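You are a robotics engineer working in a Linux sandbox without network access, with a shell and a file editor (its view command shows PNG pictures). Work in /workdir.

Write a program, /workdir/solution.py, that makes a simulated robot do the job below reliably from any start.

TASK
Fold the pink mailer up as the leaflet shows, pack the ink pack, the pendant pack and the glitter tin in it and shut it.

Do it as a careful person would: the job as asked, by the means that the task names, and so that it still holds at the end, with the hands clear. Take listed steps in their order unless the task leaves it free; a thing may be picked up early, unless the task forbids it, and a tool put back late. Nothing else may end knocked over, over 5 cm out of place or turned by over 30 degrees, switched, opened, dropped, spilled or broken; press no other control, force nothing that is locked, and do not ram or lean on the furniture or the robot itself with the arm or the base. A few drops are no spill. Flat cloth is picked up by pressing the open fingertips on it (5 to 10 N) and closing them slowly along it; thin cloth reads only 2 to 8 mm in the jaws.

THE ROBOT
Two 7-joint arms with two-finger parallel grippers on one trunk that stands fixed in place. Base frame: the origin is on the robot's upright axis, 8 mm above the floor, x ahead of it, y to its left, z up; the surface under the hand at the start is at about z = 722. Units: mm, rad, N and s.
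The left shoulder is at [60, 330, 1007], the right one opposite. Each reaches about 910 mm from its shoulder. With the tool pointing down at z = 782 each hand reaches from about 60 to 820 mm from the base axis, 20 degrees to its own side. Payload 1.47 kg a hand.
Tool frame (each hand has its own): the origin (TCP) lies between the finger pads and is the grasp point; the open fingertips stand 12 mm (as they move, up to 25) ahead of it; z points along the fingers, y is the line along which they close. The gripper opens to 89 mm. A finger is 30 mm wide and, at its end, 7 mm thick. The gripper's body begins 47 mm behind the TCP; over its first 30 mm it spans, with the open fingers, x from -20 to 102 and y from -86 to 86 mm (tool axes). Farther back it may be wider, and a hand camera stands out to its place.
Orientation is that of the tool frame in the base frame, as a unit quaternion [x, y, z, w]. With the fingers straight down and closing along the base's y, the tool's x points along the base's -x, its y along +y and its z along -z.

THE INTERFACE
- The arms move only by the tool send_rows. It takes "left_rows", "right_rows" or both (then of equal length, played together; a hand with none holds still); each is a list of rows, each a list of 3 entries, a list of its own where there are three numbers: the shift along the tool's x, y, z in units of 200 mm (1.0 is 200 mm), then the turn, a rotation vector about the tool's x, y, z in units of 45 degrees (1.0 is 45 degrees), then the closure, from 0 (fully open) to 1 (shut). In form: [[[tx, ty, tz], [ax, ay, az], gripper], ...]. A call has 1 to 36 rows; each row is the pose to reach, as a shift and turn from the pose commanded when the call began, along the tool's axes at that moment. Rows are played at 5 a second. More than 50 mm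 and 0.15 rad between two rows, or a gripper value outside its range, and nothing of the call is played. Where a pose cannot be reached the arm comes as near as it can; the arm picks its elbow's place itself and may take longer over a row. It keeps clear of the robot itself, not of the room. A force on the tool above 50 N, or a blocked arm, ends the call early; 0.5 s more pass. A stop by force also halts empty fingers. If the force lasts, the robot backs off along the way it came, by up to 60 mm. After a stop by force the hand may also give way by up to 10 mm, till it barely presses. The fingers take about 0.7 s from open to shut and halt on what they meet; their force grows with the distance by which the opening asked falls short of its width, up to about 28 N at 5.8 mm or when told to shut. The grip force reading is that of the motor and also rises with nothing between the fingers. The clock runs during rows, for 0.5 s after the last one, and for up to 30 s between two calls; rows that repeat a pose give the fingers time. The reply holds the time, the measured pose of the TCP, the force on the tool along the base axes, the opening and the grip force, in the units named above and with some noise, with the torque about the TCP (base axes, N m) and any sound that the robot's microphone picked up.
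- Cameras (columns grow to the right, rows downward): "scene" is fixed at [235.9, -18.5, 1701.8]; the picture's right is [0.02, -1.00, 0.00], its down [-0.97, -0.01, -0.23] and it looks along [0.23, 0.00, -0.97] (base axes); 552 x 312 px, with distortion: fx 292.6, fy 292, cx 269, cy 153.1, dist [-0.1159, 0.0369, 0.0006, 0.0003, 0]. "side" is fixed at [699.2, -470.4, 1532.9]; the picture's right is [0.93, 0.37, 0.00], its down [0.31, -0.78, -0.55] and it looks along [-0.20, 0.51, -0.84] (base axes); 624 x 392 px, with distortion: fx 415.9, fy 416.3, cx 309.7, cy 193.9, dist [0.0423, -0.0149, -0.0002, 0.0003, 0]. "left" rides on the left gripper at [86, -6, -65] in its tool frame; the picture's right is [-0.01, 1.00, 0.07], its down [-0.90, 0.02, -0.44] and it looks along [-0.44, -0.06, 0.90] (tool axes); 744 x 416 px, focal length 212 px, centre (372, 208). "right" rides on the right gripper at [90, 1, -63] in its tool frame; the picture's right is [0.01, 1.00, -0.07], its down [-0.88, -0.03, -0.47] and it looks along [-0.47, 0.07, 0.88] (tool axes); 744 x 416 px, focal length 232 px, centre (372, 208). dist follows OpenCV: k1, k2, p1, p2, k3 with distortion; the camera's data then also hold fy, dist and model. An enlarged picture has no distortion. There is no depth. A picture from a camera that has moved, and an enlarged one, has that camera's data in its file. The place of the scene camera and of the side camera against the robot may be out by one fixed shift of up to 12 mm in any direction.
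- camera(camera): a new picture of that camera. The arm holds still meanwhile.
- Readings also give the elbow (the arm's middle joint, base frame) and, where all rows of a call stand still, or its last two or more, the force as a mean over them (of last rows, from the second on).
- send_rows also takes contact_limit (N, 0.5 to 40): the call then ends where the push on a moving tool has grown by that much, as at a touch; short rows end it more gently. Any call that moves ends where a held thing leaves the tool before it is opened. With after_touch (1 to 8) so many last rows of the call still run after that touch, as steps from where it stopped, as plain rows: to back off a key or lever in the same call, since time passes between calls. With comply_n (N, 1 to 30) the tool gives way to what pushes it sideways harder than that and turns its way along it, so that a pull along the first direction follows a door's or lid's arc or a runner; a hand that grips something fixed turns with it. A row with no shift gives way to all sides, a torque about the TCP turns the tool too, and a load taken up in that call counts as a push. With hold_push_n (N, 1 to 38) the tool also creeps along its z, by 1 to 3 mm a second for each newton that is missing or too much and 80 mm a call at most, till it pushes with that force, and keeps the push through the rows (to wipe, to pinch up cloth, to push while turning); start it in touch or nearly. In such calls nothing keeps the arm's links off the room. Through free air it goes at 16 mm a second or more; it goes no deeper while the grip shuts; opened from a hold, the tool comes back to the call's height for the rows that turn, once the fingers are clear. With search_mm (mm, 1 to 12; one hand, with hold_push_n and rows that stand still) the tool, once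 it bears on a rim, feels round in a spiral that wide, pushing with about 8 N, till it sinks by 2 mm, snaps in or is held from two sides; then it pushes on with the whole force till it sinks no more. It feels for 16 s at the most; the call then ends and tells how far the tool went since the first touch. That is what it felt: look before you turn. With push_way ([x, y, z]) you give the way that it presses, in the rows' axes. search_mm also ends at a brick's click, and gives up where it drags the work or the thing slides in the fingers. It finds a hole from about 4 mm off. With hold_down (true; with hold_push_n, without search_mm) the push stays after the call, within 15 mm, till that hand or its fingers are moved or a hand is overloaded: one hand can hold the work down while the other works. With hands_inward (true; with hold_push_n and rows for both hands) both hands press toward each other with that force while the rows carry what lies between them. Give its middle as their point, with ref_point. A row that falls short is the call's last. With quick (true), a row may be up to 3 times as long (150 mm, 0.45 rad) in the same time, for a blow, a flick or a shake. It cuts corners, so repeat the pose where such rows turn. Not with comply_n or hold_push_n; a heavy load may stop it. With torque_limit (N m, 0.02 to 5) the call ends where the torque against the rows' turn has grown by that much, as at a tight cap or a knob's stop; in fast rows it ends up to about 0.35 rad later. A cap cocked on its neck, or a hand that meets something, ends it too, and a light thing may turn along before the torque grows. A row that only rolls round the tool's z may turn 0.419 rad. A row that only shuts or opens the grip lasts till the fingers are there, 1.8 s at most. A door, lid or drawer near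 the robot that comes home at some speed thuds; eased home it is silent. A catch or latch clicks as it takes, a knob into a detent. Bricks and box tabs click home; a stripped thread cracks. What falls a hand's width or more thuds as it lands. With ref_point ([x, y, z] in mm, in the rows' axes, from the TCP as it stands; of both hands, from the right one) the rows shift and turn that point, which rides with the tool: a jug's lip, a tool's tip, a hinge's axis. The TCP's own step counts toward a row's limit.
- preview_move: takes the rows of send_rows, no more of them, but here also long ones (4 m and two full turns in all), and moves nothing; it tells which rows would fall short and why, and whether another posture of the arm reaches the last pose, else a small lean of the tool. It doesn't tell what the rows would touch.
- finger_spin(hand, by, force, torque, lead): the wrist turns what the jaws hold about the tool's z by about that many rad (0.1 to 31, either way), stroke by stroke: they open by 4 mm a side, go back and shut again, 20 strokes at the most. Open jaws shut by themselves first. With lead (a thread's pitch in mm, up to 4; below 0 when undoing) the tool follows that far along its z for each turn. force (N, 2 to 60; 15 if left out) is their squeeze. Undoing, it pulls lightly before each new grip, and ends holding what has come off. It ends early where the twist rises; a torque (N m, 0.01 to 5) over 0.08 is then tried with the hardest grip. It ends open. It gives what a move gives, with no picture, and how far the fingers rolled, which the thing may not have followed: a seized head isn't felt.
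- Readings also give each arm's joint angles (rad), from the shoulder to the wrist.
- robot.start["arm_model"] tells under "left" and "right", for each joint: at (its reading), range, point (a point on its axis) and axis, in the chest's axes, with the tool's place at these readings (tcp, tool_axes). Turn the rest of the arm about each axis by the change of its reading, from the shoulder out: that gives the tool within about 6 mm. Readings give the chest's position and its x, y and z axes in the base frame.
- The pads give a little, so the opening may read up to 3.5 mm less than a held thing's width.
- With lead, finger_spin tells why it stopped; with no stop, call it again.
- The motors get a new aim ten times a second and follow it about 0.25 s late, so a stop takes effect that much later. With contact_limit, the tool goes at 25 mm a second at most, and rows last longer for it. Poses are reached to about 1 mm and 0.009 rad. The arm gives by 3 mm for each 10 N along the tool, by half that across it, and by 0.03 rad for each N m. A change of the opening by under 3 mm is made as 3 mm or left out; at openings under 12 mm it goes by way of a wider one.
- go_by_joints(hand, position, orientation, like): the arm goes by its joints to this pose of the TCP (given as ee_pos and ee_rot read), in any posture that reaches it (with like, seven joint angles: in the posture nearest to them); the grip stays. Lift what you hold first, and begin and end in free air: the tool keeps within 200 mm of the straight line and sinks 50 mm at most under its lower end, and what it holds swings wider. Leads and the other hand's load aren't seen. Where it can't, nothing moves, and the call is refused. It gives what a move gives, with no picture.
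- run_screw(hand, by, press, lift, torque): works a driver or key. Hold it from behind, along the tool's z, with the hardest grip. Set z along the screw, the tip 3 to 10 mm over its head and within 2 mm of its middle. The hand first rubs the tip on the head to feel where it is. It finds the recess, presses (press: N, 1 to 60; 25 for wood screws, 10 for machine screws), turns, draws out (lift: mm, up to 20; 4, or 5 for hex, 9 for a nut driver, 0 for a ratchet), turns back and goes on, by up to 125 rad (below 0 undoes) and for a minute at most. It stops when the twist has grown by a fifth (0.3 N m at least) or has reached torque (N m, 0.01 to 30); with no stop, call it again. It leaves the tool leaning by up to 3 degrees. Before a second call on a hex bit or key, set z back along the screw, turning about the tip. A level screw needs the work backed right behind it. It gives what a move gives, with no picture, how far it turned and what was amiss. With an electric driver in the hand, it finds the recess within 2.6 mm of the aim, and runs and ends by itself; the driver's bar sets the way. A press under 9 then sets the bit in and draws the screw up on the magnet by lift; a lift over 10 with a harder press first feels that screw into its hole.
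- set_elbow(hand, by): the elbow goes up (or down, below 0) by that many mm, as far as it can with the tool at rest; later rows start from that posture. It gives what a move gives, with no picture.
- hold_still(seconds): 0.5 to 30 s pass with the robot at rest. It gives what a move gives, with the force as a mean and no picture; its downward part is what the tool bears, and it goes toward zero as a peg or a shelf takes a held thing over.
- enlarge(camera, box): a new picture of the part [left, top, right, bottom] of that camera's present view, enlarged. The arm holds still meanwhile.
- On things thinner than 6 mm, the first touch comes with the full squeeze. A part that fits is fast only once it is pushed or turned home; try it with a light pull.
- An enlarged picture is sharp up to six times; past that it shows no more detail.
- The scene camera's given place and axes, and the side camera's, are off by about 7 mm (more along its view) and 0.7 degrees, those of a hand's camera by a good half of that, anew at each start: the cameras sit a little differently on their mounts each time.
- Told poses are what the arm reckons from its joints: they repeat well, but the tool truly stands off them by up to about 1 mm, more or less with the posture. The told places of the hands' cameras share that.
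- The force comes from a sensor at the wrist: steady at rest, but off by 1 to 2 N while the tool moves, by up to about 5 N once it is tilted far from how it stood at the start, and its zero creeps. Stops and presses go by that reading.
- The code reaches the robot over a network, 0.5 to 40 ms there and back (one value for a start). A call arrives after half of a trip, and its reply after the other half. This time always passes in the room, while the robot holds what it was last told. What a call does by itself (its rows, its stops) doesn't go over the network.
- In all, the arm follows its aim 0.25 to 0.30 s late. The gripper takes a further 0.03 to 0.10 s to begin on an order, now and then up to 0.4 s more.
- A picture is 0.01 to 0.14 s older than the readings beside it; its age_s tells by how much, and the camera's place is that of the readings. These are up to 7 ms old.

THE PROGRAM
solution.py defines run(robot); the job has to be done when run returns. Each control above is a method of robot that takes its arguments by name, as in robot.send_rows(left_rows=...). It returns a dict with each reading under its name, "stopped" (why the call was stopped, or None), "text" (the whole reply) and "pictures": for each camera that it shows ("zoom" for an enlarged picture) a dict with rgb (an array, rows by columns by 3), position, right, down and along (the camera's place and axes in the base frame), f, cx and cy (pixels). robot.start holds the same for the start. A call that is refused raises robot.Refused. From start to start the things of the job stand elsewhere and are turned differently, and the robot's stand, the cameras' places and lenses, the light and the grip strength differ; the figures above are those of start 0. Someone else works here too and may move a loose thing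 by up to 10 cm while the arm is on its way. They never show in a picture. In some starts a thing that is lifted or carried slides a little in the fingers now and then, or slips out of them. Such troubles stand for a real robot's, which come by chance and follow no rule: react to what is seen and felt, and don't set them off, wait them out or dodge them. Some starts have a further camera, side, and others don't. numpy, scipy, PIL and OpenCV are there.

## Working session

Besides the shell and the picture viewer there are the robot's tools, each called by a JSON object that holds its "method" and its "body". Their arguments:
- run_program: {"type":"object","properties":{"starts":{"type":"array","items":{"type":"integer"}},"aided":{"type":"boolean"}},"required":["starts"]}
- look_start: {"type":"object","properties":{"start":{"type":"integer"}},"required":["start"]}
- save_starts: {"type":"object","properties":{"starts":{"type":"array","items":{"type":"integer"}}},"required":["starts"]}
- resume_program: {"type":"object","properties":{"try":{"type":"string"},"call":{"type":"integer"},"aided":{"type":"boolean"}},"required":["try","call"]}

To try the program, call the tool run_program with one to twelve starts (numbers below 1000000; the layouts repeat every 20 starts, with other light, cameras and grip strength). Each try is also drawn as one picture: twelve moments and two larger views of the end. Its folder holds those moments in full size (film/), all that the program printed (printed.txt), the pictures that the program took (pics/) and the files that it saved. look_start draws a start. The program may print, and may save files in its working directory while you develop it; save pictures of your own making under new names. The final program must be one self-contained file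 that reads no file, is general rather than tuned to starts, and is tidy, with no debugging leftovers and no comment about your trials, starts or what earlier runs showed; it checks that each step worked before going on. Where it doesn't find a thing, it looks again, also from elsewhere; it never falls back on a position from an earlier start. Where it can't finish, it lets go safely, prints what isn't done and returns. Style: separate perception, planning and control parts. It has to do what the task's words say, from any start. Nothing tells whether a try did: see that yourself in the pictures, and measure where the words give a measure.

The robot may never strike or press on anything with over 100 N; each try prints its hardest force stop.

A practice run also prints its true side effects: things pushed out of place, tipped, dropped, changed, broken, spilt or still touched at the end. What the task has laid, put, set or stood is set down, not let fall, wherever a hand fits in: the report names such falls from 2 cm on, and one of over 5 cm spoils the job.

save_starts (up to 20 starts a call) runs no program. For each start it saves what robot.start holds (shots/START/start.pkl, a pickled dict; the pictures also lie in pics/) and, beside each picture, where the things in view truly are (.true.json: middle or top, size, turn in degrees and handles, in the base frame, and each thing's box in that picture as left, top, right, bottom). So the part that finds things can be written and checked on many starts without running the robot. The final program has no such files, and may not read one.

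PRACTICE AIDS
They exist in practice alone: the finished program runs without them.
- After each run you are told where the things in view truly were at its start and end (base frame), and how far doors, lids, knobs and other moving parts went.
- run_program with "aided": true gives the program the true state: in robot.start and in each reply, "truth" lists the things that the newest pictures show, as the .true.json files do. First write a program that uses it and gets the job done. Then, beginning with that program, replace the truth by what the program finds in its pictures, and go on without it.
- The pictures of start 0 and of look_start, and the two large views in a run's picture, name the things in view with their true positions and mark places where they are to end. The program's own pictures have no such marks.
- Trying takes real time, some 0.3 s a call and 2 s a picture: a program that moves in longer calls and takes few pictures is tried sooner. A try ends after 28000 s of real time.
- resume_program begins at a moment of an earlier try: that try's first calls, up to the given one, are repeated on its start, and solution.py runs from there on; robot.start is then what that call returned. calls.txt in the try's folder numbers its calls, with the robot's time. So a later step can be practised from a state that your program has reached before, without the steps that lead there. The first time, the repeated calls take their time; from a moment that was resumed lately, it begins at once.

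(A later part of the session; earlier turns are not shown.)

```bash
cd /workdir; cat src/20_perception.py
```

```text
# ======================================================================== perception

class Camera:
    """What has been learnt about one camera: the error of its told place, and its colours."""

    def __init__(self, name):
        self.name = name
        self.error = np.zeros(6)
        self.spread = vec(4, 4, 10, 0.5, 0.5, 0.5) * (1 if name in HANDS else 2.5)
        self.grey = self.unmix = None


def chroma(rgb):
    """Red and blue against green, whatever the brightness."""
    level = np.log(rgb + 8)
    return level[..., ::2] - level[..., 1:2]


class View:
    """One undistorted picture."""

    def __init__(self, camera, picture, robot_parts=()):
        self.camera = camera
        self.rgb = np.asarray(picture["rgb"], np.float32)
        self.position = vec(*picture["position"])
        self.axes = np.c_[picture["right"], picture["down"], picture["along"]]
        self.f, self.centre = picture["f"], vec(picture["cx"], picture["cy"]) - 0.5
        self.robot_parts, self.clear = robot_parts, None
        self.blot_out_robot()

    def place(self, error=None):
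        error = self.camera.error if error is None else error
        return (self.position + self.axes @ error[:3],
                self.axes @ Rotation.from_rotvec(error[3:], degrees=True).as_matrix())

    def project(self, points, error=None):
        """The points' pixels and depths."""
        eye, axes = self.place(error)
        seen = (points - eye) @ axes
        return self.centre + self.f * seen[..., :2] / np.maximum(seen[..., 2:], 5), seen[..., 2]

    def rays(self, pixels):
        return raised((pixels - self.centre) / self.f, 1) @ self.place()[1].T

    def blot_out_robot(self):
        self.clear = self.rgb.copy()
        for part in self.robot_parts:
            pixels, depth = self.project(part)
            if depth.max() > 25:
                cv2.fillConvexPoly(self.clear, cv2.convexHull(np.int32(np.round(pixels.clip(-9000, 9000)))), (np.nan,) * 3)

    def colours(self, pixels):
        """The colours at these pixels; not a number off the picture and on the robot."""
        return cv2.remap(self.clear, np.float32(pixels), None, cv2.INTER_LINEAR, borderValue=(np.nan,) * 3)

    def shares(self, rgb):
        """How much of the card's colour and of the table's there is in each colour."""
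        shares = (chroma(rgb) - self.camera.grey) @ self.camera.unmix
        return shares[..., 0], shares[..., 1]

    def clutter(self, points):
        """The share of the points behind which something else than the table shows."""
        return np.mean(self.shares(self.colours(self.project(points[None])[0]))[1] < 0.5)


class Plan:
    """A grid on a level plane, to look at pictures from straight above."""

    def __init__(self, middle, reach, cell):
        self.cell, self.corner = cell, middle - vec(reach, reach, 0)
        count = int(2 * reach / cell) + 1
        columns, rows = np.meshgrid(np.arange(count), np.arange(count))
        self.points = self.corner + cell * np.dstack([columns, rows, 0 * rows])

    def colours(self, view):
        return view.colours(view.project(self.points)[0])

    def shadow(self, view, outlines):
        """A mask of the cells that these outlines hide from the view's camera."""
        eye, mask = view.place()[0], np.zeros(self.points.shape[:2], np.uint8)
        for outline in outlines:
            drop = np.maximum(eye[2] - outline[:, 2:], 10)
            cells = (eye + (outline - eye) * (eye[2] - self.corner[2]) / drop - self.corner)[:, :2] / self.cell
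            cv2.fillConvexPoly(mask, np.int32(np.round(cells * 8)), 1, shift=3)
        return mask


def grown(mask, cells):
    return cv2.dilate(np.uint8(mask), cv2.getStructuringElement(cv2.MORPH_ELLIPSE, (2 * cells + 1,) * 2)) > 0


def sweep_for_mailer(view, mailer, reach, yaws):
    """The place within reach at which the mailer's outline best matches what is pink in the view."""
    cell, half = 5, 400
    plan = Plan(mailer.origin, reach + half, cell)
    pink = chroma(plan.colours(view)).sum(-1)
    pink = np.float32(np.nan_to_num(pink - np.nanmedian(pink)).clip(-0.3, 0.5))
    stencil, found = Plan(mailer.origin, half, cell), []
    for yaw in yaws:
        inside = stencil.shadow(view, Mailer(mailer.origin, yaw, mailer.bends).outlines()) > 0
        around = grown(inside, 4) & ~inside
        match = cv2.matchTemplate(pink, np.float32(inside / inside.sum() - around / around.sum()), cv2.TM_CCORR)
        _, score, _, best = cv2.minMaxLoc(match)
        found.append((score, Mailer(mailer.origin + vec(*best, 0) * cell - vec(reach, reach, 0), yaw, mailer.bends)))
    return max(found, key=lambda entry: entry[0])


def learn_colours(views, mailer):
    """Takes the colours of card and table from views of the blank. Each camera has its own cast."""
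    plan = Plan(mailer.world((100, 0, 0)), 330, 4)
    by_lid, table = mailer.local(plan.points)[..., 0] > FLOOR_U, []
    for view in views:
        tints, inside = chroma(plan.colours(view)), plan.shadow(view, mailer.outlines()) > 0
        shown = ~np.isnan(tints[..., 0])
        card = tints[shown & ~grown(~inside, 4)]
        if len(card) < 100:
            raise Trouble(f"the {view.camera.name} camera doesn't show the blank")
        view.camera.grey = np.median(card, axis=0) - PINK
        table.append(tints[shown & by_lid & grown(inside, 12) & ~grown(inside, 4)] - view.camera.grey)
    for view in views:
        view.camera.unmix = np.linalg.pinv([PINK, np.median(np.vstack(table), axis=0)], 0.08)


Borders = namedtuple("Borders", "panel point pixel normal scale faint")


def borders(view, mailer, names=PANELS):
    """The points at which the view should show a panel end; before more card such a border is faint."""
    frames, order = mailer.frames(), list(PANELS)
    panel = np.concatenate([np.full(len(PANELS[name].marks), order.index(name)) for name in names])
    point = np.vstack([PANELS[name].marks[:, 0] for name in names])
    marks = np.vstack([PANELS[name].marks @ frames[name][0].T + np.outer(U, frames[name][1]) for name in names])
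    pixel, depth = view.project(marks[:, 0])
    along = view.project(marks[:, 0] + marks[:, 1])[0] - pixel
    outward = view.project(marks[:, 0] + marks[:, 2])[0] - pixel
    normal = along[:, ::-1] * (1, -1) / (np.linalg.norm(along, axis=1)[:, None] + 1e-9)
    normal *= np.sign((normal * outward).sum(1))[:, None]
    keep = np.flatnonzero((depth > 30) & (pixel > 2).all(1) & (pixel < vec(*view.rgb.shape[1::-1]) - 3).all(1))
    offsets = (-2.5, -0.05, 0.5, 2, 1 + 4 * view.f / depth[keep, None])
    aside = np.vstack([pixel[keep] + normal[keep] * offset for offset in offsets])
    kind, reach = (np.reshape(values, (5, -1)) for values in mailer.cast(view.place()[0], view.rays(aside)))
    plain = (kind[2:4] == CUT).all(0) | (kind[2:] != FACE).all(0)
    shown = (kind[:2] == FACE).all(0) & (abs(reach[1] - depth[keep]) < 2.5) & (plain | (reach[3] > depth[keep] + 12))
    keep = keep[shown]
    return Borders(panel[keep], point[keep], pixel[keep], normal[keep], view.f / depth[keep], ~plain[shown])


def falls(rows):
    """How much each row falls at each place: over a wide span, and with the stress on a narrow one."""
    wide = (rows[:, :-4] + rows[:, 1:-3] - rows[:, 3:-1] - rows[:, 4:]) / 2
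    return np.array([wide, rows[:, 1:-3] - rows[:, 3:-1] + wide / 2])


def border_misses(view, expected, reach):
    """How many pixels out from each expected border the panel does end.

    It is infinite where no end lies within reach (mm), and not a number where the view is blocked.
    """
    if not len(expected.pixel):
        return np.zeros(0)
    limit = np.clip(reach * expected.scale, 2.5, 40)
    offsets = np.arange(-int(limit.max()) - 4, int(limit.max()) + 5)
    lines = expected.pixel[:, None] + offsets[:, None] * expected.normal[:, None]
    along = (expected.normal[:, ::-1] * (1, -1) * np.clip(expected.scale, 0.6, 3)[:, None])[:, None]
    strips = view.colours(np.hstack([lines + along * shift for shift in (-3, -1.5, 0, 1.5, 3)]))
    strips = strips.reshape(len(lines), 5, -1, 3).mean(1)
    card, table = view.shares(strips)
    middle = len(offsets) // 2
    in_view = (card + table)[:, middle - 4:middle + 5].max(1) > 0.45
    fall, sharp = falls(card.clip(0, 1.3)) + abs(falls(3 * np.log(strips.mean(-1) + 8))) * expected.faint[:, None]
    before, here, after = sharp[:, :-2], sharp[:, 1:-1], sharp[:, 2:]
    places = offsets[3:-3] + (after - before) / (2 * np.maximum(2 * here - before - after, 1e-6))
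    peaks = (here >= before) & (here > after) & (fall[:, 1:-1] > 0.4) & (abs(places) < limit[:, None])
    places = np.where(peaks, places, np.inf)
    misses = places[np.arange(len(places)), abs(places).argmin(1)]
    return np.where(in_view, misses, np.nan)


def agreement(views, mailer, names=PANELS, slack=2.0):
    """How many of the expected borders the views bear out, and how many they don't."""
    found = missing = 0.0
    for view in views:
        expected = borders(view, mailer, names)
        misses = border_misses(view, expected, 2 * slack) / np.maximum(slack * expected.scale, 1.2)
        fits = np.exp(-misses[~np.isnan(misses)] ** 2 / 2)
        found, missing = found + fits.sum(), missing + (1 - fits).sum()
    return found, missing


def carried_by(crease):
    """The panels that a crease moves."""
    names = [crease]
    for name, panel in PANELS.items():
        if panel.parent in names:
            names.append(name)
    return names


def scan_crease(views, mailer, crease, angles):
    """The mailer with that crease at the angle which the views bear out best."""
    def merit(angle):
        found, missing = agreement(views, mailer.bent({crease: angle}), carried_by(crease), 3.0)
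        return found - 0.4 * missing - 0.02 * abs(angle - mailer.bends[crease])
    return mailer.bent({crease: max(angles, key=merit)})


def fit_mailer(views, prior, reaches, names=PANELS, creases=(), cameras=(), height_spread=0.05):
    """Adjusts the mailer's place, these creases and these cameras' errors to the named panels' borders."""
    spread = np.concatenate([(15, 15, height_spread, 5), np.full(len(creases), 3.0)]
                            + [camera.spread for camera in cameras])
    values = np.concatenate([np.zeros(4 + len(creases))] + [camera.error for camera in cameras])

    def unpack(values):
        bends = {name: prior.bends[name] + change for name, change in zip(creases, values[4:])}
        return (Mailer(prior.origin + values[:3], prior.yaw + values[3], prior.bends | bends),
                dict(zip(cameras, values[4 + len(creases):].reshape(-1, 6))))

    def residuals(values):
        mailer, errors = unpack(values)
        axes, shifts = map(np.array, zip(*mailer.frames().values()))
        parts = []
        for view, seen in matches:
            points = np.einsum("nij,nj->ni", axes[seen.panel], seen.point) + shifts[seen.panel]
            miss = ((view.project(points, errors.get(view.camera))[0] - seen.pixel) * seen.normal).sum(1)
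            parts.append(miss / np.hypot(0.5, 0.6 * seen.scale))
        return np.concatenate(parts)

    for reach in reaches:
        matches = []
        for view in views:
            expected = borders(view, unpack(values)[0], names)
            misses = border_misses(view, expected, reach)
            seen = Borders(*(field[np.isfinite(misses)] for field in expected))
            matches.append((view, seen._replace(pixel=seen.pixel + seen.normal * misses[np.isfinite(misses), None])))
        start, nudges = residuals(values), 0.01 * np.eye(len(values))
        slopes = np.array([residuals(values + nudge) - start for nudge in nudges]).T / 0.01
        change = np.zeros(len(values))
        for width in (reach / 2, reach / 3, reach / 4, reach / 4, reach / 4):
            weighted = slopes.T * 0.25 / (1 + ((start + slopes @ change) / max(width, 1)) ** 2)
            change = np.linalg.solve(weighted @ slopes + np.diag(spread ** -2.0), -weighted @ start - values / spread ** 2)
        values = values + change
        for camera, error in unpack(values)[1].items():
            camera.error = error
    return unpack(values)[0]


def calibrate(views, mailer, height_spread):
    """Finds the flat blank and, with it as their target, the errors of the cameras."""
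    cameras = list(dict.fromkeys(view.camera for view in views))
    for reaches in ((30, 20, 12, 7), (4, 2.5, 2.5)):
        mailer = fit_mailer(views, mailer, reaches, cameras=cameras, height_spread=height_spread)
        for view in views:
            view.blot_out_robot()
    return mailer


def track(views, before, expected, locked):
    """Follows the mailer through a step that should have left some creases at the expected angles."""
    changed = {name for crease in expected for name in carried_by(crease)}
    mailer = fit_mailer(views, before.bent(expected), (18, 10, 5), [name for name in PANELS if name not in changed])
    for crease in (name for name in PANELS if name in expected):
        low, high = sorted((before.bends[crease], expected[crease]))
        mailer = scan_crease(views, mailer, crease, steps(max(low - 15, min(low, 0)), high + 20, 3))
    loose = {name for crease in PANELS if mailer.bends[crease] > 8 for name in carried_by(crease)} - locked
    return fit_mailer(views, mailer, (8, 5, 3, 2.5), creases=[name for name in PANELS if name in loose])


def confidence(views, mailer):
    found, missing = agreement(views, mailer)
    return found / (found + missing + 10)


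Sighting = namedtuple("Sighting", "score foot yaw")
SURE = 0.45                  # the least score of a sighting that is believed


def match_thing(view, thing, middle, reach, cell):
    """For each cell within reach of middle: how well the thing lying there fits the view, and at which turn."""
    length, width, corner, depth = thing.face
    top, bottom = (Plan(middle + W * height, reach + 60, cell) for height in (THING_HEIGHT, THING_HEIGHT - depth))
    card, table = view.shares(np.array([top.colours(view), bottom.colours(view)]))
    ground = np.minimum(card + table, 2 + 2.5 * table).max(0)
    solid = np.float32(np.nan_to_num((0.8 - ground) / 0.5, nan=0.5).clip(0, 1))
    tint = np.nan_to_num(chroma(top.colours(view)) - view.camera.grey)
    strength = tint @ thing.tint / np.dot(thing.tint, thing.tint)
    tinted = np.float32((strength > 0.4) & (tint @ thing.tint > 0.85 * np.linalg.norm(tint, axis=-1) * np.hypot(*thing.tint)))
    grid, blur, scores = Plan(np.zeros(3), 60, cell).points, 1.5 + cell, []
    yaws = np.arange(0, thing.period if corner < 10 else 1, 3 * cell)
    for yaw in yaws:
        beyond = abs(grid @ turn(W, yaw))[..., :2] - (length / 2 - corner, width / 2 - corner)
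        outside = np.linalg.norm(beyond.clip(0), axis=-1) + beyond.max(-1).clip(None, 0) - corner
        band = abs(outside) * np.exp(-(outside / blur) ** 2 / 2)
        parts = (band * (outside < 0), band * (outside > 0), outside < 5)
        within, around, printed = (cv2.matchTemplate(image, np.float32(part / part.sum()), cv2.TM_CCORR)
                                   for image, part in zip((solid, solid, tinted), parts))
        scores.append((within - around) * (printed / 0.12).clip(0, 1))
    return np.max(scores, axis=0), yaws[np.argmax(scores, axis=0)]


def spot_thing(views, thing, middle, reach, cell):
    """The best match for a thing on middle's level. Of several views, two from different places must agree on it."""
    scores, yaws = map(np.array, zip(*(match_thing(view, thing, middle, reach, cell) for view in views)))
    if len(views) > 1:
        nearby = [cv2.dilate(score, np.ones((7, 7))) for score in scores]
        agreed = np.max([np.minimum(nearby[i], nearby[k]) for i, k in combinations(range(len(views)), 2)
                         if np.linalg.norm(views[i].position - views[k].position) > 60], axis=0)
        scores = np.minimum(scores, agreed + scores / 20)
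    best = _, row, column = np.unravel_index(scores.argmax(), scores.shape)
    return Sighting(scores[best], middle + vec(column, row, 0) * cell - vec(reach, reach, 0), yaws[best])
```

```bash
cd /workdir; cat src/30_planning.py src/40_control.py
```

```text
# ======================================================================== planning
# Poses are planned for the left hand in the mailer's frame; the right hand plays them mirrored.
# The tip is where the fingertips would be if the jaws were shut. A gap of None keeps the jaws.

Pose = namedtuple("Pose", "tip axes gap")
BLANK = Mailer((0, 0, 0), 0)
SIDE_WALL = 9.6              # thickness of a finished side wall
SIDE_FACE = FLOOR_V + CARD / 2
WORKING_DISTANCE = (400, 430)    # from the robot to the mailer's floor, so that the arms reach all of it
WORKING_YAW = 15

# These two are given in the base frame: out of the scene camera's way, and in line with the forearm.
STANDBY = Pose(vec(400, 310, 1010), np.diag((1.0, -1, -1)), None)
STRAIGHT_WRIST = Pose(vec(540, 300, 1070), turn(V, -58) @ STANDBY.axes, None)
POSTURE = [1.0, -0.35, -0.55, 2.1, -0.15, 1.3, 0.5]      # elbow up, and room to roll either way


def lean(roll, out=0, forward=0):
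    """Fingers down with the camera at the back (roll 0), outward (90) or in front (-180), then leant."""
    return turn(V, -forward) @ turn(U, -out) @ turn(W, roll) @ np.diag((1.0, -1, -1))


def at(u, v, w, axes, gap=None):
    return Pose(vec(u, v, w), axes, gap)


def moved(pose, u=0, v=0, w=0, back=0, gap=None):
    return Pose(pose.tip + (u, v, w) - pose.axes[:, 2] * back, pose.axes, pose.gap if gap is None else gap)


def swung(pose, pivot, axis, angle):
    swing = turn(axis, angle)
    return Pose(pivot + swing @ (pose.tip - pivot), swing @ pose.axes, pose.gap)


def by_finger(point, axes, gap, way):
    """Puts the end of the finger that lies toward way at the point."""
    across = axes[:, 1] * np.sign(axes[:, 1] @ way)
    return Pose(point - across * gap / 2 + axes[:, 2] * setback(gap), axes, gap)


def standing(u, v, axes, gap=0):
    """Stands the lowest corners of the fingertips on flat card."""
    corners = np.array([(x, y * (gap / 2 + 6), -setback(gap)) for x in (-15, 15) for y in (-1, 1)]) @ axes.T
    return Pose(vec(u, v, CARD) - corners[corners[:, 2] < corners[:, 2].min() + 1].mean(0), axes, gap)


def spot(panel, u, v, bends):
    """Where a point of the blank lies with these bends, and the way its outer face looks."""
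    axes, shift = BLANK.bent(bends).frames()[panel]
    return shift + axes @ (u, v, CARD / 2), -axes[:, 2]


def pushing(point, normal, axes):
    """Lays the shut fingertips against a panel's outer face."""
    x, y, z = normal @ axes
    thickness = max(abs(x) * FINGER + abs(y) * 6, abs(x) * 8 + abs(y) * 13 + z * 10)
    return Pose(point + normal * (thickness + CARD / 2), axes, 0)


def ramp(value, *pairs):
    """Interpolates between (value, result) pairs."""
    return np.interp(value, *zip(*pairs))


def resting(roll=70, gap=None):
    """Clear of the mailer and with a good view of it."""
    return at(-10, 240, 190, lean(roll, ramp(roll, (0, 0), (70, 18)), ramp(roll, (-90, 0), (0, 15), (70, 0))), gap)


def rolling(first, last):
    return [resting(roll) for roll in steps(first, last, 90)]


def edge_pose(finger, inward, height, tilt, yaw):
    """Open jaws with the narrow side of one finger (-1 the far one, 1 the near one) at the front edge."""
    axes = turn(W, yaw) @ lean(-180, tilt)
    corner = axes @ lean(-180).T @ (FINGER, finger * 47.5, setback(OPEN))
    return Pose(vec(inward - 139, 20 + finger * 47.5, height) - corner, axes, OPEN)


def edge_lift(edge, push):
    """The far finger drags the edge up till the near one can slip under it; then both raise it."""
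    def inward(height, share=1.0):
        return edge + push * share + WALL - np.sqrt(WALL ** 2 - height ** 2)

    drag = [edge_pose(-1, inward(height), height, height * 0.7 - 2, 4) for height in steps(0, 12, 1)]
    slip = [edge_pose(-1, inward(12), 12, 6.4, 0), edge_pose(1, inward(12), 1.4, 6.4, -3),
            edge_pose(1, inward(14), 3, 0, -3), edge_pose(1, inward(14), 3, 0, 0)]
    rise = [edge_pose(1, inward(WALL * sin(angle), 0.5), WALL * sin(angle) - 11, 0, 0) for angle in steps(20, 60, 4)]
    return drag, slip, rise


def front_wall_push(angle):
    reach = ramp(angle, (20, 62), (70, 52))
    point, normal = spot("front", -FLOOR_U - reach, 25, {"front": angle})
    return Pose(point + normal * CARD / 2 - (15, 0, 4), lean(0, 10, 15), 0)


FRONT_GRIP = at(-FLOOR_U, 45, 38, lean(90, 20), 0)
FRONT_HOLD = moved(FRONT_GRIP, w=-2)      # presses the mailer on the table


def around_front_wall(angle):
    """Open jaws above the front wall, and down on both sides of it."""
    low = moved(FRONT_GRIP, u=-52 * cos(angle), gap=44)
    return [moved(low, v=25, w=70), low]


def floor_swing(angle):
    """The gripped front wall carries the floor up round the back crease."""
    tilt = turn(V, angle / 5)
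    crease = vec(FLOOR_U - 2 * FLOOR_U * cos(angle), FRONT_GRIP.tip[1], CARD / 2 + 2 * FLOOR_U * sin(angle))
    return Pose(crease + tilt @ W * (FRONT_GRIP.tip[2] - CARD / 2), tilt @ FRONT_GRIP.axes, 0)


def lid_sweep(angle):
    """The side of the fingers pushes the wing's far edge; then their tip slides down to the back wall."""
    reach, v, out, forward = (ramp(angle, (100, first), (128, last)) for first, last in ((158, 58), (108, 40), (35, 10), (0, -15)))
    axes = lean(90, out, forward)
    if angle < 90:
        return Pose(spot("lid", FLOOR_U + 198, 107, {"back": angle})[0] + (13, 0, -32), axes, 0)
    return pushing(*spot("lid", FLOOR_U + reach, v, {"back": angle}), axes)


def back_ear_sweep(angle, wall):
    bends = {"back": ramp(angle, (40, 85), (100, wall)), "left back ear": angle}
    axes = lean(70, ramp(angle, (70, 37), (125, 12)), ramp(angle, (10, 0), (60, 15), (100, 15), (130, 12)))
    return pushing(*spot("left back ear", FLOOR_U + ramp(angle, (0, 24), (90, 20), (150, 14)), EAR_V + 42, bends), axes)


def front_ear_sweep(angle):
    return pushing(*spot("left front ear", -FLOOR_U - 35, EAR_V + 40, {"front": 90, "left front ear": angle}), lean(60, 10))


def tilted(grip):
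    """From a grip on the mailer: lifts its far side off the table."""
    return moved(swung(grip, V * FLOOR_V, U, -7), w=12)


def side_raise(angle):
    """Shut fingers under the far end of the side flap, the wrist off the shoulder and the camera off the wing."""
    u, out, forward = (ramp(angle, (35, first), (80, last)) for first, last in ((15, -25), (32, 42), (-20, 18)))
    axes, reach, wedge = lean(0, out, forward), 128, 90 - out - angle
    point, normal = spot("left inner", u, FLOOR_V + reach, {"left outer": angle})
    point += normal * (CARD / 2 + max(0, (141 - reach) * sin(wedge) / cos(wedge)))
    point += axes[:, 2] * 10 + axes[:, 1] * 13 * np.sign(axes[:, 1] @ normal)
    return moved(Pose(point, axes, 0), back=max(0, (point[2] - 11) / axes[2, 2]))


UNDER_FLAP = moved(side_raise(20), w=-9)      # so far in that the flap's edge can't catch on the fingertips


def inner_finger_at(v, w, gap, out=0):
    axes = lean(0, out, 18)
    return by_finger(vec(-22, v, w + 15 * abs(axes[2, 0])), axes, gap, -V)


def side_roll(angle):
    """One finger rolls the inner wall over by this angle while the other backs the outer wall."""
    ledge = min(95, max(angle / 2, angle - 14))
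    reach, out = ramp(angle, (90, 50), (150, 56)), ramp(angle, (40, 42), (90, 25), (130, 0))
    off = CARD / 2 + max(0, 6 * cos(angle + out))
    v = FLOOR_V - LEDGE * sin(ledge) - reach * sin(angle) + off * cos(angle)
    w = RIM + LEDGE * cos(ledge) + reach * cos(angle) + off * sin(angle)
    if angle < 70:
        return inner_finger_at(v, w, ramp(angle, (0, 0), (50, 65), (70, 72)), out)
    return inner_finger_at(v, w, (SIDE_FACE + ramp(angle, (85, 8), (110, 1), (180, 0)) - v) / cos(out), out)


def side_pinch(width, gap):
    return moved(inner_finger_at(SIDE_FACE - width, 19, width), gap=gap)


SIDE_GRIP = at(-3, SIDE_FACE - SIDE_WALL / 2, 26, lean(0, 0, 27), 0)
SIDE_HOLD = at(-16, SIDE_FACE - SIDE_WALL / 2, 34, lean(0, 0, 20), 0)
OVER_SIDE = moved(SIDE_HOLD, u=-10, w=65, gap=35)


def on_ears(height, gap, u=0):
    """Open fingertips on the top edges of one side's ears: pressing them stands both walls up."""
    return at(u, 112, height - setback(gap), lean(90), gap)


def flap_fork(angle, gap, lid=90):
    """Jaws from the side round the tuck flap; lid is the lid's slope."""
    crease = vec(FLOOR_U + 2.4 - LID * cos(lid), 0, RIM + LID * sin(lid))
    return swung(Pose(crease + (0, 68, 30), lean(90, 75), gap), crease, V, lid - 90 - angle)


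def wing_sweep(angle):
    point, normal = spot("left wing", FLOOR_U + WALL + 62, WING_V + 42, {"back": 90, "left wing": angle})
    point += U * ramp(angle, (0, 3.6), (20, -6.4), (90, 3.6))
    return pushing(point, normal, lean(90, 58, ramp(angle, (0, -20), (50, 0))))


def wing_pinch(v, width, slope=91, along=86):
    """Jaws from the side round the lid and its folded wing."""
    upright = at(74.3 + ramp(width, (25, 0), (45, 3)) - width / 2, v, RIM + along, lean(90, 68), width)
    return swung(upright, vec(FLOOR_U + 0.4, 0, RIM), V, slope - 91)


def over_lid(point, gap, forward, way):
    return by_finger(point + turn(V, -forward) @ W * 15 * sin(10), lean(90, 10, forward), gap, way)


def flap_tuck(slope, bend, gap):
    """The front finger bends the tuck flap in while the back finger lies on the lid."""
    point, normal = spot("flap", FLOOR_U + WALL + LID + 36, -10, {"back": 90, "lid": 90 - slope, "flap": bend})
    return over_lid(point + normal * CARD / 2 + U * 1.8, gap, 26 - slope, -U)


def lid_press(slope, along, gap):
    """The back finger on the lid."""
    point, normal = spot("lid", FLOOR_U + WALL + along, -10, {"back": 90, "lid": 90 - slope})
    return over_lid(point + normal * CARD / 2 + U * 1.8, gap, slope / 5, U)


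# Where the fingers set a thing down, on which side, and how far its middle lies behind them.
# The lid keeps the hand from the back, so the pendant pack is pushed there to make room for the tin.
Berth = namedtuple("Berth", "u side overhang pushed_back")
BERTHS = {"ink pack": Berth(-18, -1, 13, False), "pendant pack": Berth(-18, 1, 12, True),
          "glitter tin": Berth(-28, 1, 0, False)}
BERTH_V = 59                 # how far out a thing's side can lie with the hand between the walls
CARRY_LEAN = 16              # keeps the camera off the lid
LANE = 245                   # a hand passes the wings this far out
OVER_WINGS = 170             # and this high if its jaws are open
OVER_LID = 290
LOOKOUTS = (resting(0, OPEN), at(110, 290, 200, lean(0, 0, 40)), at(240, 240, 200, lean(0, 0, 30)))


def turning_place(u):
    """Where a hand may roll without meeting a wing: behind the lid or before it."""
    return vec(170 if u > FLOOR_U else -20, LANE)


def holding(u, v, floor, roll=0, gap=None, forward=CARRY_LEAN):
    """Jaws round a thing whose foot is at that height."""
    return at(u, v, floor + 1 + FINGER * sin(forward), turn(W, roll) @ lean(0, 0, forward), gap)


def on_floor(u, v, gap):
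    """Fingers just above the mailer's floor, leant so as to clear both the front wall and the lid."""
    return holding(u, v, CARD + 4, 0, gap, ramp(u, (-50, 0), (-10, 19)))


def over_thing(thing, place, floor, roll, forward, gap=None):
    return holding(*(place - BERTHS[thing.name].overhang * vec(cos(roll), sin(roll))), floor, roll, gap, forward)


def is_free_above(pose, mailer, mirror):
    """Whether the hand touches no card and can rise from there."""
    points = np.vstack([block_points(block, 8) for block in hand_blocks(pose.gap)]) @ pose.axes.T + pose.tip
    return all(mailer.distance((points + W * rise) @ mirror).min() > 5 for rise in steps(0, 300, 20))


def overreach(pose, shoulder):
    """By how much the pose would stretch the arm too far."""
    x, y, z = (pose.tip - shoulder) @ pose.axes
    return max(0, np.hypot(np.hypot(x, y) - WRIST[0], z - WRIST[1]) - ARM)


def choose_grasp(thing, place, yaw, shoulder, mailer, neighbours, clutter):
    """The roll within the wrist's range and the lean at which a thing is best picked up."""
    gap = thing.width + 24
    hand = np.vstack([block_points(block, 12) for block in hand_blocks(gap)])
    camera = block_points((60, 135, -45, 45, -130, -70), 12)
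    rolls = bearing(shoulder[:2] - place) % 360 - vec(345, 45)

    def cost(grasp):
        roll, forward = grasp
        pose = over_thing(thing, place, 0, np.clip(roll, *rolls), forward)
        points = hand @ pose.axes.T + pose.tip
        way = vec(*(turning_place(place[0]) - place), 0)
        room = min(mailer.distance(points + W * 35 * (share > 0) + way * share).min() for share in (0, 0.3, 0.6))
        low = points[points[:, 2] < THING_HEIGHT + 3, :2]
        for middle, radius in neighbours:
            room = min(room, np.linalg.norm(low - middle, axis=1).min() - radius + 8)
        return (40 * max(0, 15 - room) + 30 * abs(roll - np.clip(roll, *rolls)) + 40 * overreach(pose, shoulder)
                + 400 * clutter(camera @ pose.axes.T + pose.tip) + 350 * (forward != CARRY_LEAN) + 0.2 * abs(roll))

    roll, forward = min(((roll, forward) for roll in np.arange(yaw % thing.period - 360, 360, thing.period)
                         for forward in (CARRY_LEAN, 0, -12) if rolls[0] - 60 < roll < rolls[1] + 60), key=cost)
    return float(np.clip(roll, *rolls)), forward
# ======================================================================== control

class Hand:
    """One arm, commanded in the mailer's frame with v toward its own side."""

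    def __init__(self, rig, name):
        self.rig, self.name, self.mirror = rig, name, np.diag((1.0, SIDE[name], 1))
        self.aim = self.measured()

    def reading(self, name):
        return self.rig.readings[f"{self.name}_{name}"]

    def measured(self):
        axes = Rotation.from_quat(self.reading("ee_rot")).as_matrix()
        return Pose(self.reading("ee_pos") + axes[:, 2] * TIP, axes, float(np.clip(self.reading("finger_gap"), 0, OPEN)))

    def to_base(self, pose):
        frame = self.rig.frame
        return Pose(frame.world(self.mirror @ pose.tip), frame.axes @ self.mirror @ pose.axes @ self.mirror, pose.gap)

    def to_own(self, pose):
        frame = self.rig.frame
        return Pose(self.mirror @ frame.local(pose.tip), self.mirror @ frame.axes.T @ pose.axes @ self.mirror, pose.gap)

    def locate(self, sighting):
        """A seen thing's place and turn."""
        frame = self.rig.frame
        return (self.mirror @ frame.local(sighting.foot))[:2], (sighting.yaw - frame.yaw) * SIDE[self.name]

    def route(self, poses):
        """The poses in the base frame, each with its gap."""
        route = [self.aim]
        for pose in poses:
            route.append(self.to_base(pose._replace(gap=route[-1].gap) if pose.gap is None else pose))
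        return route[1:]

    @property
    def pose(self):
        return self.to_own(self.aim)

    @property
    def reached(self):
        return self.to_own(self.measured())

    @property
    def force(self):
        return self.mirror @ self.rig.frame.axes.T @ self.reading("wrist_force")

    @property
    def is_holding(self):
        """Whether one of the things keeps the jaws apart."""
        return self.reached.gap > max(30, self.aim.gap + 4)

    @property
    def shoulder(self):
        start = self.rig.robot.start
        return self.mirror @ self.rig.frame.local(np.add(start["chest position"], start["arm_model"][self.name]["point"][0]))

    @property
    def other(self):
        return self.rig.hands[OTHER[self.name]]

    def trust_reading(self, share=1.0):
        """Takes the measured pose as the commanded one, as the robot does after a stop."""
        self.aim = between(self.aim, self.measured()._replace(gap=self.aim.gap), share)

    def go(self, *poses, **options):
        return self.rig.move({self: poses}, **options)

    def touch(self, pose, force):
        """Feels its way to the pose; tells whether it met something."""
        return self.go(pose, step=2, contact_limit=force)

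    def press(self, force, poses=None):
        """Pushes straight down, and goes on doing so while the other hand works."""
        down = -self.aim.axes[2]
        self.go(*(poses or [self.pose] * 3), hold_push_n=force, hold_down=True, push_way=down.tolist())

    def pin(self, pose, force, brace=0):
        """Presses the card on the table without dragging it sideways."""
        self.go(moved(pose, w=20), moved(pose, w=1))
        self.press(force)
        ease = (self.force - U * brace) / 2
        self.press(force, [moved(self.pose, *ease[:2] * share) for share in (0.5, 1, 1)])

    def rise(self, height):
        self.trust_reading()
        top = moved(self.pose, w=height)
        self.go(moved(self.pose, w=22), step=8)
        self.trust_reading()
        self.go(top)

    def set_down(self):
        """Lowers a held thing till it stands, and eases the jaws off it."""
        self.touch(moved(self.pose, w=2 - self.pose.tip[2]), 3)
        self.go(*[moved(self.pose, gap=self.reached.gap + 6)] * 2)

    def about_trunk(self, pose):
        """A pose that is given in the base frame, with y toward the hand's own side."""
        return self.to_own(Pose(self.mirror @ pose.tip, self.mirror @ pose.axes @ self.mirror, pose.gap))

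    def take_posture(self, pose):
        """Goes near the pose by the joints, in the posture for which all moves are planned, if the arm can."""
        for shift in (0, 40, -40):
            goal = self.to_base(moved(pose, u=shift, w=abs(shift)))
            with suppress(self.rig.robot.Refused):
                self.rig.readings = self.rig.robot.go_by_joints(
                    hand=self.name, position=(goal.tip - goal.axes[:, 2] * TIP).tolist(),
                    orientation=Rotation.from_matrix(goal.axes).as_quat().tolist(), like=POSTURE)
                self.trust_reading()
                return
        self.go(pose, remedies=0)

    def make_room(self, attempt, joint_at_end):
        """Changes the arms' postures after a pose was out of reach, in another way at each attempt."""
        here = self.pose
        if attempt == 0 and joint_at_end and is_free_above(here, BLANK.bent(self.rig.frame.bends), self.mirror):
            self.take_posture(self.about_trunk(STRAIGHT_WRIST))
            self.go(moved(resting(0), w=120), moved(here, w=OVER_LID - here.tip[2]), here, remedies=0)
        else:
            hand, shift = ((self, 250), (self.other, 250), (self, -90), (self, 250))[attempt]
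            with suppress(self.rig.robot.Refused):
                self.rig.readings = self.rig.robot.set_elbow(hand=hand.name, by=shift)

    def unwind(self):
        """Turns a wrist back that has flipped over, since that shortens the arm's reach."""
        if self.reading("joint angles")[5] < 0:
            self.go(moved(self.pose, w=120), self.about_trunk(STRAIGHT_WRIST))
            self.take_posture(self.pose)
            self.go(moved(resting(0), w=120))

    def withdraw(self):
        """Lets go of whatever is held and backs away."""
        self.trust_reading()
        if self.is_holding:
            self.set_down()
        self.go(*[moved(self.pose, gap=min(OPEN, self.reached.gap + 12))] * 2)
        self.go(moved(self.pose, back=110), step=15)


def between(first, last, share):
    twist = Rotation.from_matrix(first.axes.T @ last.axes).as_rotvec()
    return Pose(first.tip + (last.tip - first.tip) * share, first.axes @ Rotation.from_rotvec(twist * share).as_matrix(),
                first.gap + (last.gap - first.gap) * share)


def change(first, last):
    """The TCP's shift and turn from one pose to another, in the first one's axes."""
    shift = last.tip - first.tip - (last.axes[:, 2] - first.axes[:, 2]) * TIP
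    return first.axes.T @ shift, Rotation.from_matrix(first.axes.T @ last.axes).as_rotvec(degrees=True)


def spaced(firsts, goals, step, swing):
    """Rows that lead hands from their first poses through the goals, within these limits a row."""
    rows = []
    for lasts in goals:
        count = max(int(np.max(np.linalg.norm(change(*ends), axis=1) / (step, swing))) + 1 for ends in zip(firsts, lasts))
        rows += [[between(*ends, (i + 1) / count) for ends in zip(firsts, lasts)] for i in range(count)]
        firsts = lasts
    return rows


def as_row(origin, pose):
    shift, twist = change(origin, pose)
    return [(shift / 200).tolist(), (twist / 45).tolist(), float(np.clip(1 - pose.gap / OPEN, 0, 1))]


class Rig:
    """Both arms."""
    ROWS = 36

    def __init__(self, robot):
        self.robot, self.readings, self.frame = robot, robot.start, BLANK
        self.hands = {name: Hand(self, name) for name in HANDS}
        self.clicks = 0

    def bodies(self):
        """The hands as convex bodies in the base frame."""
        poses = [hand.measured() for hand in self.hands.values()]
        return [block_points(block) @ pose.axes.T + pose.tip for pose in poses for block in hand_blocks(pose.gap)]

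    def move(self, paths, step=40, swing=8, remedies=4, **options):
        """Leads hands through equally many poses each; tells whether a touch ended that early."""
        hands, remedies, jolted = list(paths), list(range(remedies)), False
        rows = list(zip(*(hand.route(poses) for hand, poses in paths.items())))
        while rows:
            rows, stopped_before = spaced([hand.aim for hand in hands], rows, step, swing), self.readings["stopped"]
            played, stop, short = self.play(hands, rows[:self.ROWS], options)
            if "held thing left" in stop:      # springy card does that; the steps check their grips
                played -= not stopped_before
            elif stop and "contact_limit" in options:
                return True
            elif stop and not jolted:          # card that snaps past an edge jolts the hand once
                played, step, swing, jolted = played - 1, min(step, 2), 1, True
            elif stop or (short and not remedies):
                raise Trouble(stop or short[0])
            elif short:
                self.hands[short[1]].make_room(remedies.pop(0), "at its end" in short[0])
                played -= 1
            rows = rows[played:]
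        return False

    def play(self, hands, rows, options):
        """Sends one call; tells in which row it ended, what stopped it and which hand fell short."""
        gaps = [hand.aim.gap for hand in hands]
        reply = self.readings = self.robot.send_rows(**options, **{
            f"{hand.name}_rows": [as_row(hand.aim, row[i]) for row in rows] for i, hand in enumerate(hands)})
        self.clicks += reply["text"].partition("heard")[2].count("click")
        stop = reply["stopped"] or ""
        short = re.search(r"(left|right) hand out of reach.*", reply["text"])
        row = re.search(r"row (\d+)", stop or (short[0] if short else ""))
        played = min(int(row[1]), len(rows)) if row else len(rows)
        for hand, poses, gap in zip(hands, zip(*rows[:played]), gaps):
            hand.aim = poses[-1]
            if "hold_push_n" in options or max(pose.gap for pose in poses) > gap + 1:
                hand.trust_reading()
            elif np.linalg.norm(hand.force) < 3:
                hand.trust_reading(0.5)
        for hand in self.hands.values():
            if stop or (short and short[1] == hand.name):
                hand.trust_reading()
        return played, stop, short
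```

```bash
cd /workdir; sed -n 1,280p src/50_job.py
```

```text
# ======================================================================== the job

class Job:
    """The leaflet's steps. The lid points to the first hand's side, the front edge to the second's."""

    def __init__(self, robot):
        self.robot, self.rig = robot, Rig(robot)
        self.cameras = {name: Camera(name) for name in ("scene",) + HANDS}
        self.first, self.second = self.rig.hands.values()
        self.locked = set()      # the creases that can't move any more

    def stages(self):
        return [("finding the blank", self.survey),
                ("raising the front wall", self.raise_front_wall),
                ("creasing the back wall", self.crease_back_wall),
                ("raising the back wall", self.raise_back_wall),
                ("folding the ears in", self.fold_ears),
                ("raising the side walls", self.raise_side_walls),
                ("locking the first side wall", self.lock_first_side),
                ("locking the second side wall", self.lock_second_side),
                ("packing the things", self.pack_things),
                ("bending the flap and the wings", self.bend_lid_flaps),
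                ("shutting the lid", self.shut_lid)]

    # -------------------------------------------------------------------- looking

    @property
    def mailer(self):
        return self.rig.frame

    def view(self, name, points=None):
        """A new picture; with points, of the part that shows them."""
        whole = self.robot.start["pictures"][name]
        size = vec(*np.shape(whole["rgb"])[1::-1])
        box = [0, 0, *size]
        if points is not None:
            pixels = View(self.cameras[name], whole).project(points)[0]
            box = [*(pixels.min(0) - 12).clip(0, size - 40), *(pixels.max(0) + 12).clip(40, size)]
        picture = self.robot.enlarge(camera=name, box=[int(edge) for edge in box])["pictures"]["zoom"]
        return View(self.cameras[name], picture, self.rig.bodies())

    def views(self, expected=None):
        outlines = self.mailer.outlines() + self.mailer.bent(expected or {}).outlines()
        return [self.view("scene", np.vstack(outlines))] + [self.view(name) for name in HANDS]

    def look(self, expected=None):
        """Finds the mailer anew; tells how its creases stand."""
        expected = expected or {}
        views = self.views(expected)
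        found = track(views, self.mailer, expected, self.locked)
        if confidence(views, found) < 0.5:
            views.append(self.view("scene"))
            rough = sweep_for_mailer(views[-1], self.mailer.bent(expected), 130, self.mailer.yaw + steps(-36, 36, 3))[1]
            again = track(views, Mailer(rough.origin, rough.yaw, self.mailer.bends), expected, self.locked)
            found = max(found, again, key=lambda mailer: confidence(views, mailer))
            if confidence(views, found) < 0.25:
                raise Trouble("the cameras don't show the mailer as it should stand")
        self.rig.frame = found
        return found.bends

    def insist(self, action, failure, tries=3):
        """Repeats an action till it tells that it worked."""
        if not any(action() for _ in range(tries)):
            raise Trouble(failure)

    def both(self, *poses):
        self.rig.move({self.first: poses, self.second: poses}, step=45, swing=8.5)

    def slide_mailer(self, hand, grip, forward, twist=0):
        self.rig.frame = Mailer(self.mailer.world(forward * U), self.mailer.yaw + twist, self.mailer.bends)
        hand.go(grip, step=6, swing=2)

    # -------------------------------------------------------------------- 1: the flat blank

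    def survey(self):
        views = self.find_blank()
        if self.mailer.local(np.zeros(3))[1] < 0:
            self.first, self.second = self.second, self.first
        probe, holder = standing(15, 20, lean(90)), self.first
        self.rig.move({holder.other: rolling(0, -180), holder: [moved(probe, w=w) for w in (150, 80, 25)]}, 45, 8.5)
        if not holder.touch(moved(probe, w=-20), 4):
            raise Trouble("the table is not where the cameras show it")
        height = holder.reached.tip[2] - CARD
        self.rig.frame = calibrate(views, Mailer(self.mailer.origin + W * height, self.mailer.yaw), 0.05)
        holder.rise(40)

    def find_blank(self):
        """Gives views of the blank from several places; looks again if they don't agree on it."""
        self.rig.frame = Mailer((self.first.aim.tip + self.second.aim.tip) / 2 - W * 270, 0)
        views = [self.view(name) for name in HANDS]
        for hand in self.rig.hands.values():
            hand.take_posture(hand.about_trunk(STANDBY))
        for _ in range(3):
            self.glimpse_blank(self.view("scene"))
            self.both(moved(resting(0), w=50))
            middle = [self.view(name) for name in self.cameras]
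            self.both(resting())
            views += middle + [self.view(name) for name in self.cameras]
            if self.glimpse_blank(views[-3]):
                views.append(self.view("scene", np.vstack(self.mailer.outlines())))
                learn_colours([views[-4], *middle[1:]], self.mailer)
                found = calibrate(views, self.mailer, 30)
                if min(confidence([view], found) for view in views[2:]) > 0.4:
                    self.rig.frame = found
                    return views
            self.both(*(moved(pose, w=50) for pose in rolling(70, -60)))
            views = [self.view(name) for name in HANDS]
        raise Trouble("the cameras don't show the blank")

    def glimpse_blank(self, view):
        score, seen = sweep_for_mailer(view, self.mailer, 300, steps(-60, 60, 2))
        if score > 0.1:
            self.rig.frame = seen
        return score > 0.1

    # -------------------------------------------------------------------- 2: front and back walls

    def pin(self, hand, pose, force, brace=0):
        """Holds the card down, and again if it has been moved meanwhile."""
        def attempt():
            hand.pin(pose, force, brace)
            self.look()
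            if np.linalg.norm(hand.reached.tip - pose.tip) < 12:
                return True
            hand.rise(90)
            return False
        self.insist(attempt, "the card could not be held down")

    def raise_front_wall(self):
        hand, helper = self.second, self.first
        self.pin(helper, standing(15, 20, lean(90, 22), OPEN), 32, 4)
        hand.go(edge_pose(-1, -10, 50, 0, 0))
        self.look()
        self.insist(lambda: self.lift_front_edge(hand), "the front edge could not be lifted", 5)
        hand.go(moved(hand.pose, v=70, w=50), *rolling(-180, 0), swing=8.5)
        helper.rise(30)
        helper.go(moved(helper.pose, w=60), resting(0))
        hand, helper = helper, hand
        self.pin(helper, standing(35, 68, lean(90, 25)), 32, 4)
        self.insist(lambda: self.push_front_wall(hand), "the front wall does not stay up")
        hand.go(moved(hand.pose, u=-5, v=15, w=50), at(-50, 170, 140, lean(0, 10, 5)))
        helper.rise(100)
        self.both(resting())

    def lift_front_edge(self, hand):
        start = edge_pose(-1, -4, -2.5, -2, 4)
        hand.go(moved(start, w=28), moved(start, w=6))
        hand.go(start, step=2)
        pose = start
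        while -hand.force[0] < 7 + 0.5 * max(0, hand.force[2]) and pose.tip[0] < start.tip[0] + 18:
            pose = moved(pose, u=1.5, w=-0.5 * (hand.force[2] < 5))
            hand.go(pose, step=1)
        edge = hand.reached.tip[0] - start.tip[0] - 4
        drag, slip, rise = edge_lift(edge, pose.tip[0] - hand.reached.tip[0])
        hand.go(*drag, *slip, step=2, swing=1.8)
        hand.go(*rise, step=5)
        hand.go(*(moved(pose, u=-3) for pose in rise[::-2]), edge_pose(1, -8, 8, 0, 0), edge_pose(1, -12, 50, 0, 0))
        return self.look({"front": 21})["front"] > 14

    def push_front_wall(self, hand):
        path = [front_wall_push(angle) for angle in steps(max(14, self.mailer.bends["front"] - 8), 148, 8)]
        hand.go(moved(path[0], u=-18, w=70), moved(path[0], u=-18, w=20), moved(path[0], u=-16), moved(path[0], u=-16))
        hand.go(*path, step=9)
        hand.go(*(front_wall_push(angle) for angle in steps(140, 50, 15)))
        return self.look({"front": 80, "left front ear": -9, "right front ear": -9})["front"] > 62

    def grip_front_wall(self, hand):
        def attempt():
            above, low = around_front_wall(self.mailer.bends["front"])
            hand.go(above, low)
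            hand.go(moved(FRONT_GRIP, u=-1.5, gap=18), *[FRONT_GRIP] * 3, FRONT_HOLD)
            self.look({"front": 90})
            if 1.5 < hand.reached.gap < 6 and np.linalg.norm(hand.reached.tip - FRONT_GRIP.tip) < 12:
                return True
            self.leave_front_wall(hand)
            return False
        self.insist(attempt, "the front wall could not be gripped")

    def leave_front_wall(self, hand, rests_at=71):
        hand.go(*[moved(hand.pose, u=-2, gap=44)] * 2)
        hand.go(*around_front_wall(rests_at)[::-1])
        self.look({"front": rests_at})

    def crease_back_wall(self):
        hand, helper = self.second, self.first

        def attempt():
            self.pin(helper, standing(108, 60, lean(90, 20, -12)), 28)
            self.grip_front_wall(hand)
            hand.go(*(floor_swing(angle) for angle in [*steps(5, 82, 5), *steps(75, 40, 7)]))
            helper.rise(30)
            helper.go(at(120, 90, 100, helper.pose.axes), at(120, 250, 170, helper.pose.axes), resting())
            hand.go(*(floor_swing(angle) for angle in steps(35, 0, 5)))
            return self.look({"back": 27})["back"] > 12
        self.insist(attempt, "the back wall does not take a crease", 1)
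        distance = self.mailer.origin[0]
        self.slide_mailer(hand, FRONT_GRIP, np.clip(np.clip(distance, *WORKING_DISTANCE) - distance, -70, 25))
        self.leave_front_wall(hand)

    def raise_back_wall(self):
        hand, helper = self.first, self.second
        hold = standing(0, 215, lean(90, 25), OPEN)
        helper.go(at(-60, 100, 125, hold.axes), moved(hold, w=115))
        self.pin(helper, hold, 20)

        def attempt():
            slope = self.mailer.bends["back"] + 0.65 * self.mailer.bends["lid"]
            path = [lid_sweep(angle) for angle in steps(slope, 161, 4)]
            hand.go(moved(path[0], u=30, v=60, back=90), moved(path[0], u=20, back=60), moved(path[0], u=18))
            hand.go(*path, step=16)
            hand.go(*(lid_sweep(angle) for angle in steps(150, 56, 7)))
            hand.go(moved(hand.pose, v=70, back=60), resting())
            return self.look({"back": 67, "lid": 0})["back"] > 58
        self.insist(attempt, "the back wall does not stay up")
        helper.rise(115)

    # -------------------------------------------------------------------- 3: ears

    def fold_ears(self):
        for hand in (self.first, self.second):
            self.grip_front_wall(hand.other)
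            self.face_robot(hand.other)
            self.fold_ears_by(hand)
            if hand is self.first:
                self.leave_front_wall(self.second)
                self.second.go(at(0, 220, 130, lean(90, 25)))

    def face_robot(self, hand):
        """Turns the mailer by its gripped front wall till both arms have room at its sides."""
        excess = self.mailer.yaw - np.clip(self.mailer.yaw, -WORKING_YAW, WORKING_YAW)
        if abs(excess) > 2:
            self.slide_mailer(hand, FRONT_GRIP, 0, -excess)
            hand.go(FRONT_HOLD)
            hand.other.go(resting())
            self.look()

    def fold_ears_by(self, hand):
        self.insist(lambda: self.fold_back_ear(hand), "a back ear does not stay in")
        self.insist(lambda: self.fold_front_ear(hand), "a front ear does not stay in")

    def fold_back_ear(self, hand):
        ear = f"{hand.name} back ear"
        path = [back_ear_sweep(angle, self.mailer.bends["back"]) for angle in steps(0, 172, 10)]
        if self.mailer.bends[ear] < 45:
            hand.go(at(125, 240, 130, lean(70, 25), 0), at(125, 200, 80, path[0].axes), at(125, 152, 28, path[0].axes), *path[:4], step=25)
        else:
            hand.go(moved(path[4], back=90))
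        hand.go(*path[4:], step=14)
        hand.go(*path[-2:6:-1], step=14)
        hand.go(moved(hand.pose, back=30), at(0, 190, 120, lean(70, 18)))
        return self.look({ear: 86})[ear] > 76

    def fold_front_ear(self, hand):
        ear = f"{hand.name} front ear"
        path = [front_ear_sweep(angle) for angle in steps(self.mailer.bends[ear] - 22, 172, 10)]
        hand.go(moved(path[0], v=10, w=68), path[0])
        hand.go(*path, step=14)
        hand.go(*(front_ear_sweep(angle) for angle in steps(160, 85, 15)), step=14)
        hand.go(moved(hand.pose, v=20, w=80), at(-10, 190, 140, lean(70, 18)))
        return self.look({ear: 87})[ear] > 76

    # -------------------------------------------------------------------- 4: outer side walls

    def raise_side_walls(self):
        self.crease_side(self.second)
        self.second.go(at(-60, 170, 140, lean(90, 20)))
        self.leave_front_wall(self.first)
        self.first.go(resting())
        self.grip_front_wall(self.second)
        self.crease_side(self.first)

    def crease_side(self, hand):
        helper, wall = hand.other, f"{hand.name} outer"

        def attempt():
            hand.go(at(15, 295, 90, lean(0, 20, -20), 0))
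            helper.go(tilted(FRONT_HOLD), step=5, swing=1.5)
            hand.go(moved(UNDER_FLAP, v=45), UNDER_FLAP)
            self.rig.move({helper: [FRONT_HOLD], hand: [side_raise(20)]}, 4, 1.5)
            hand.go(*(side_raise(angle) for angle in steps(24, 95, 4)))
```

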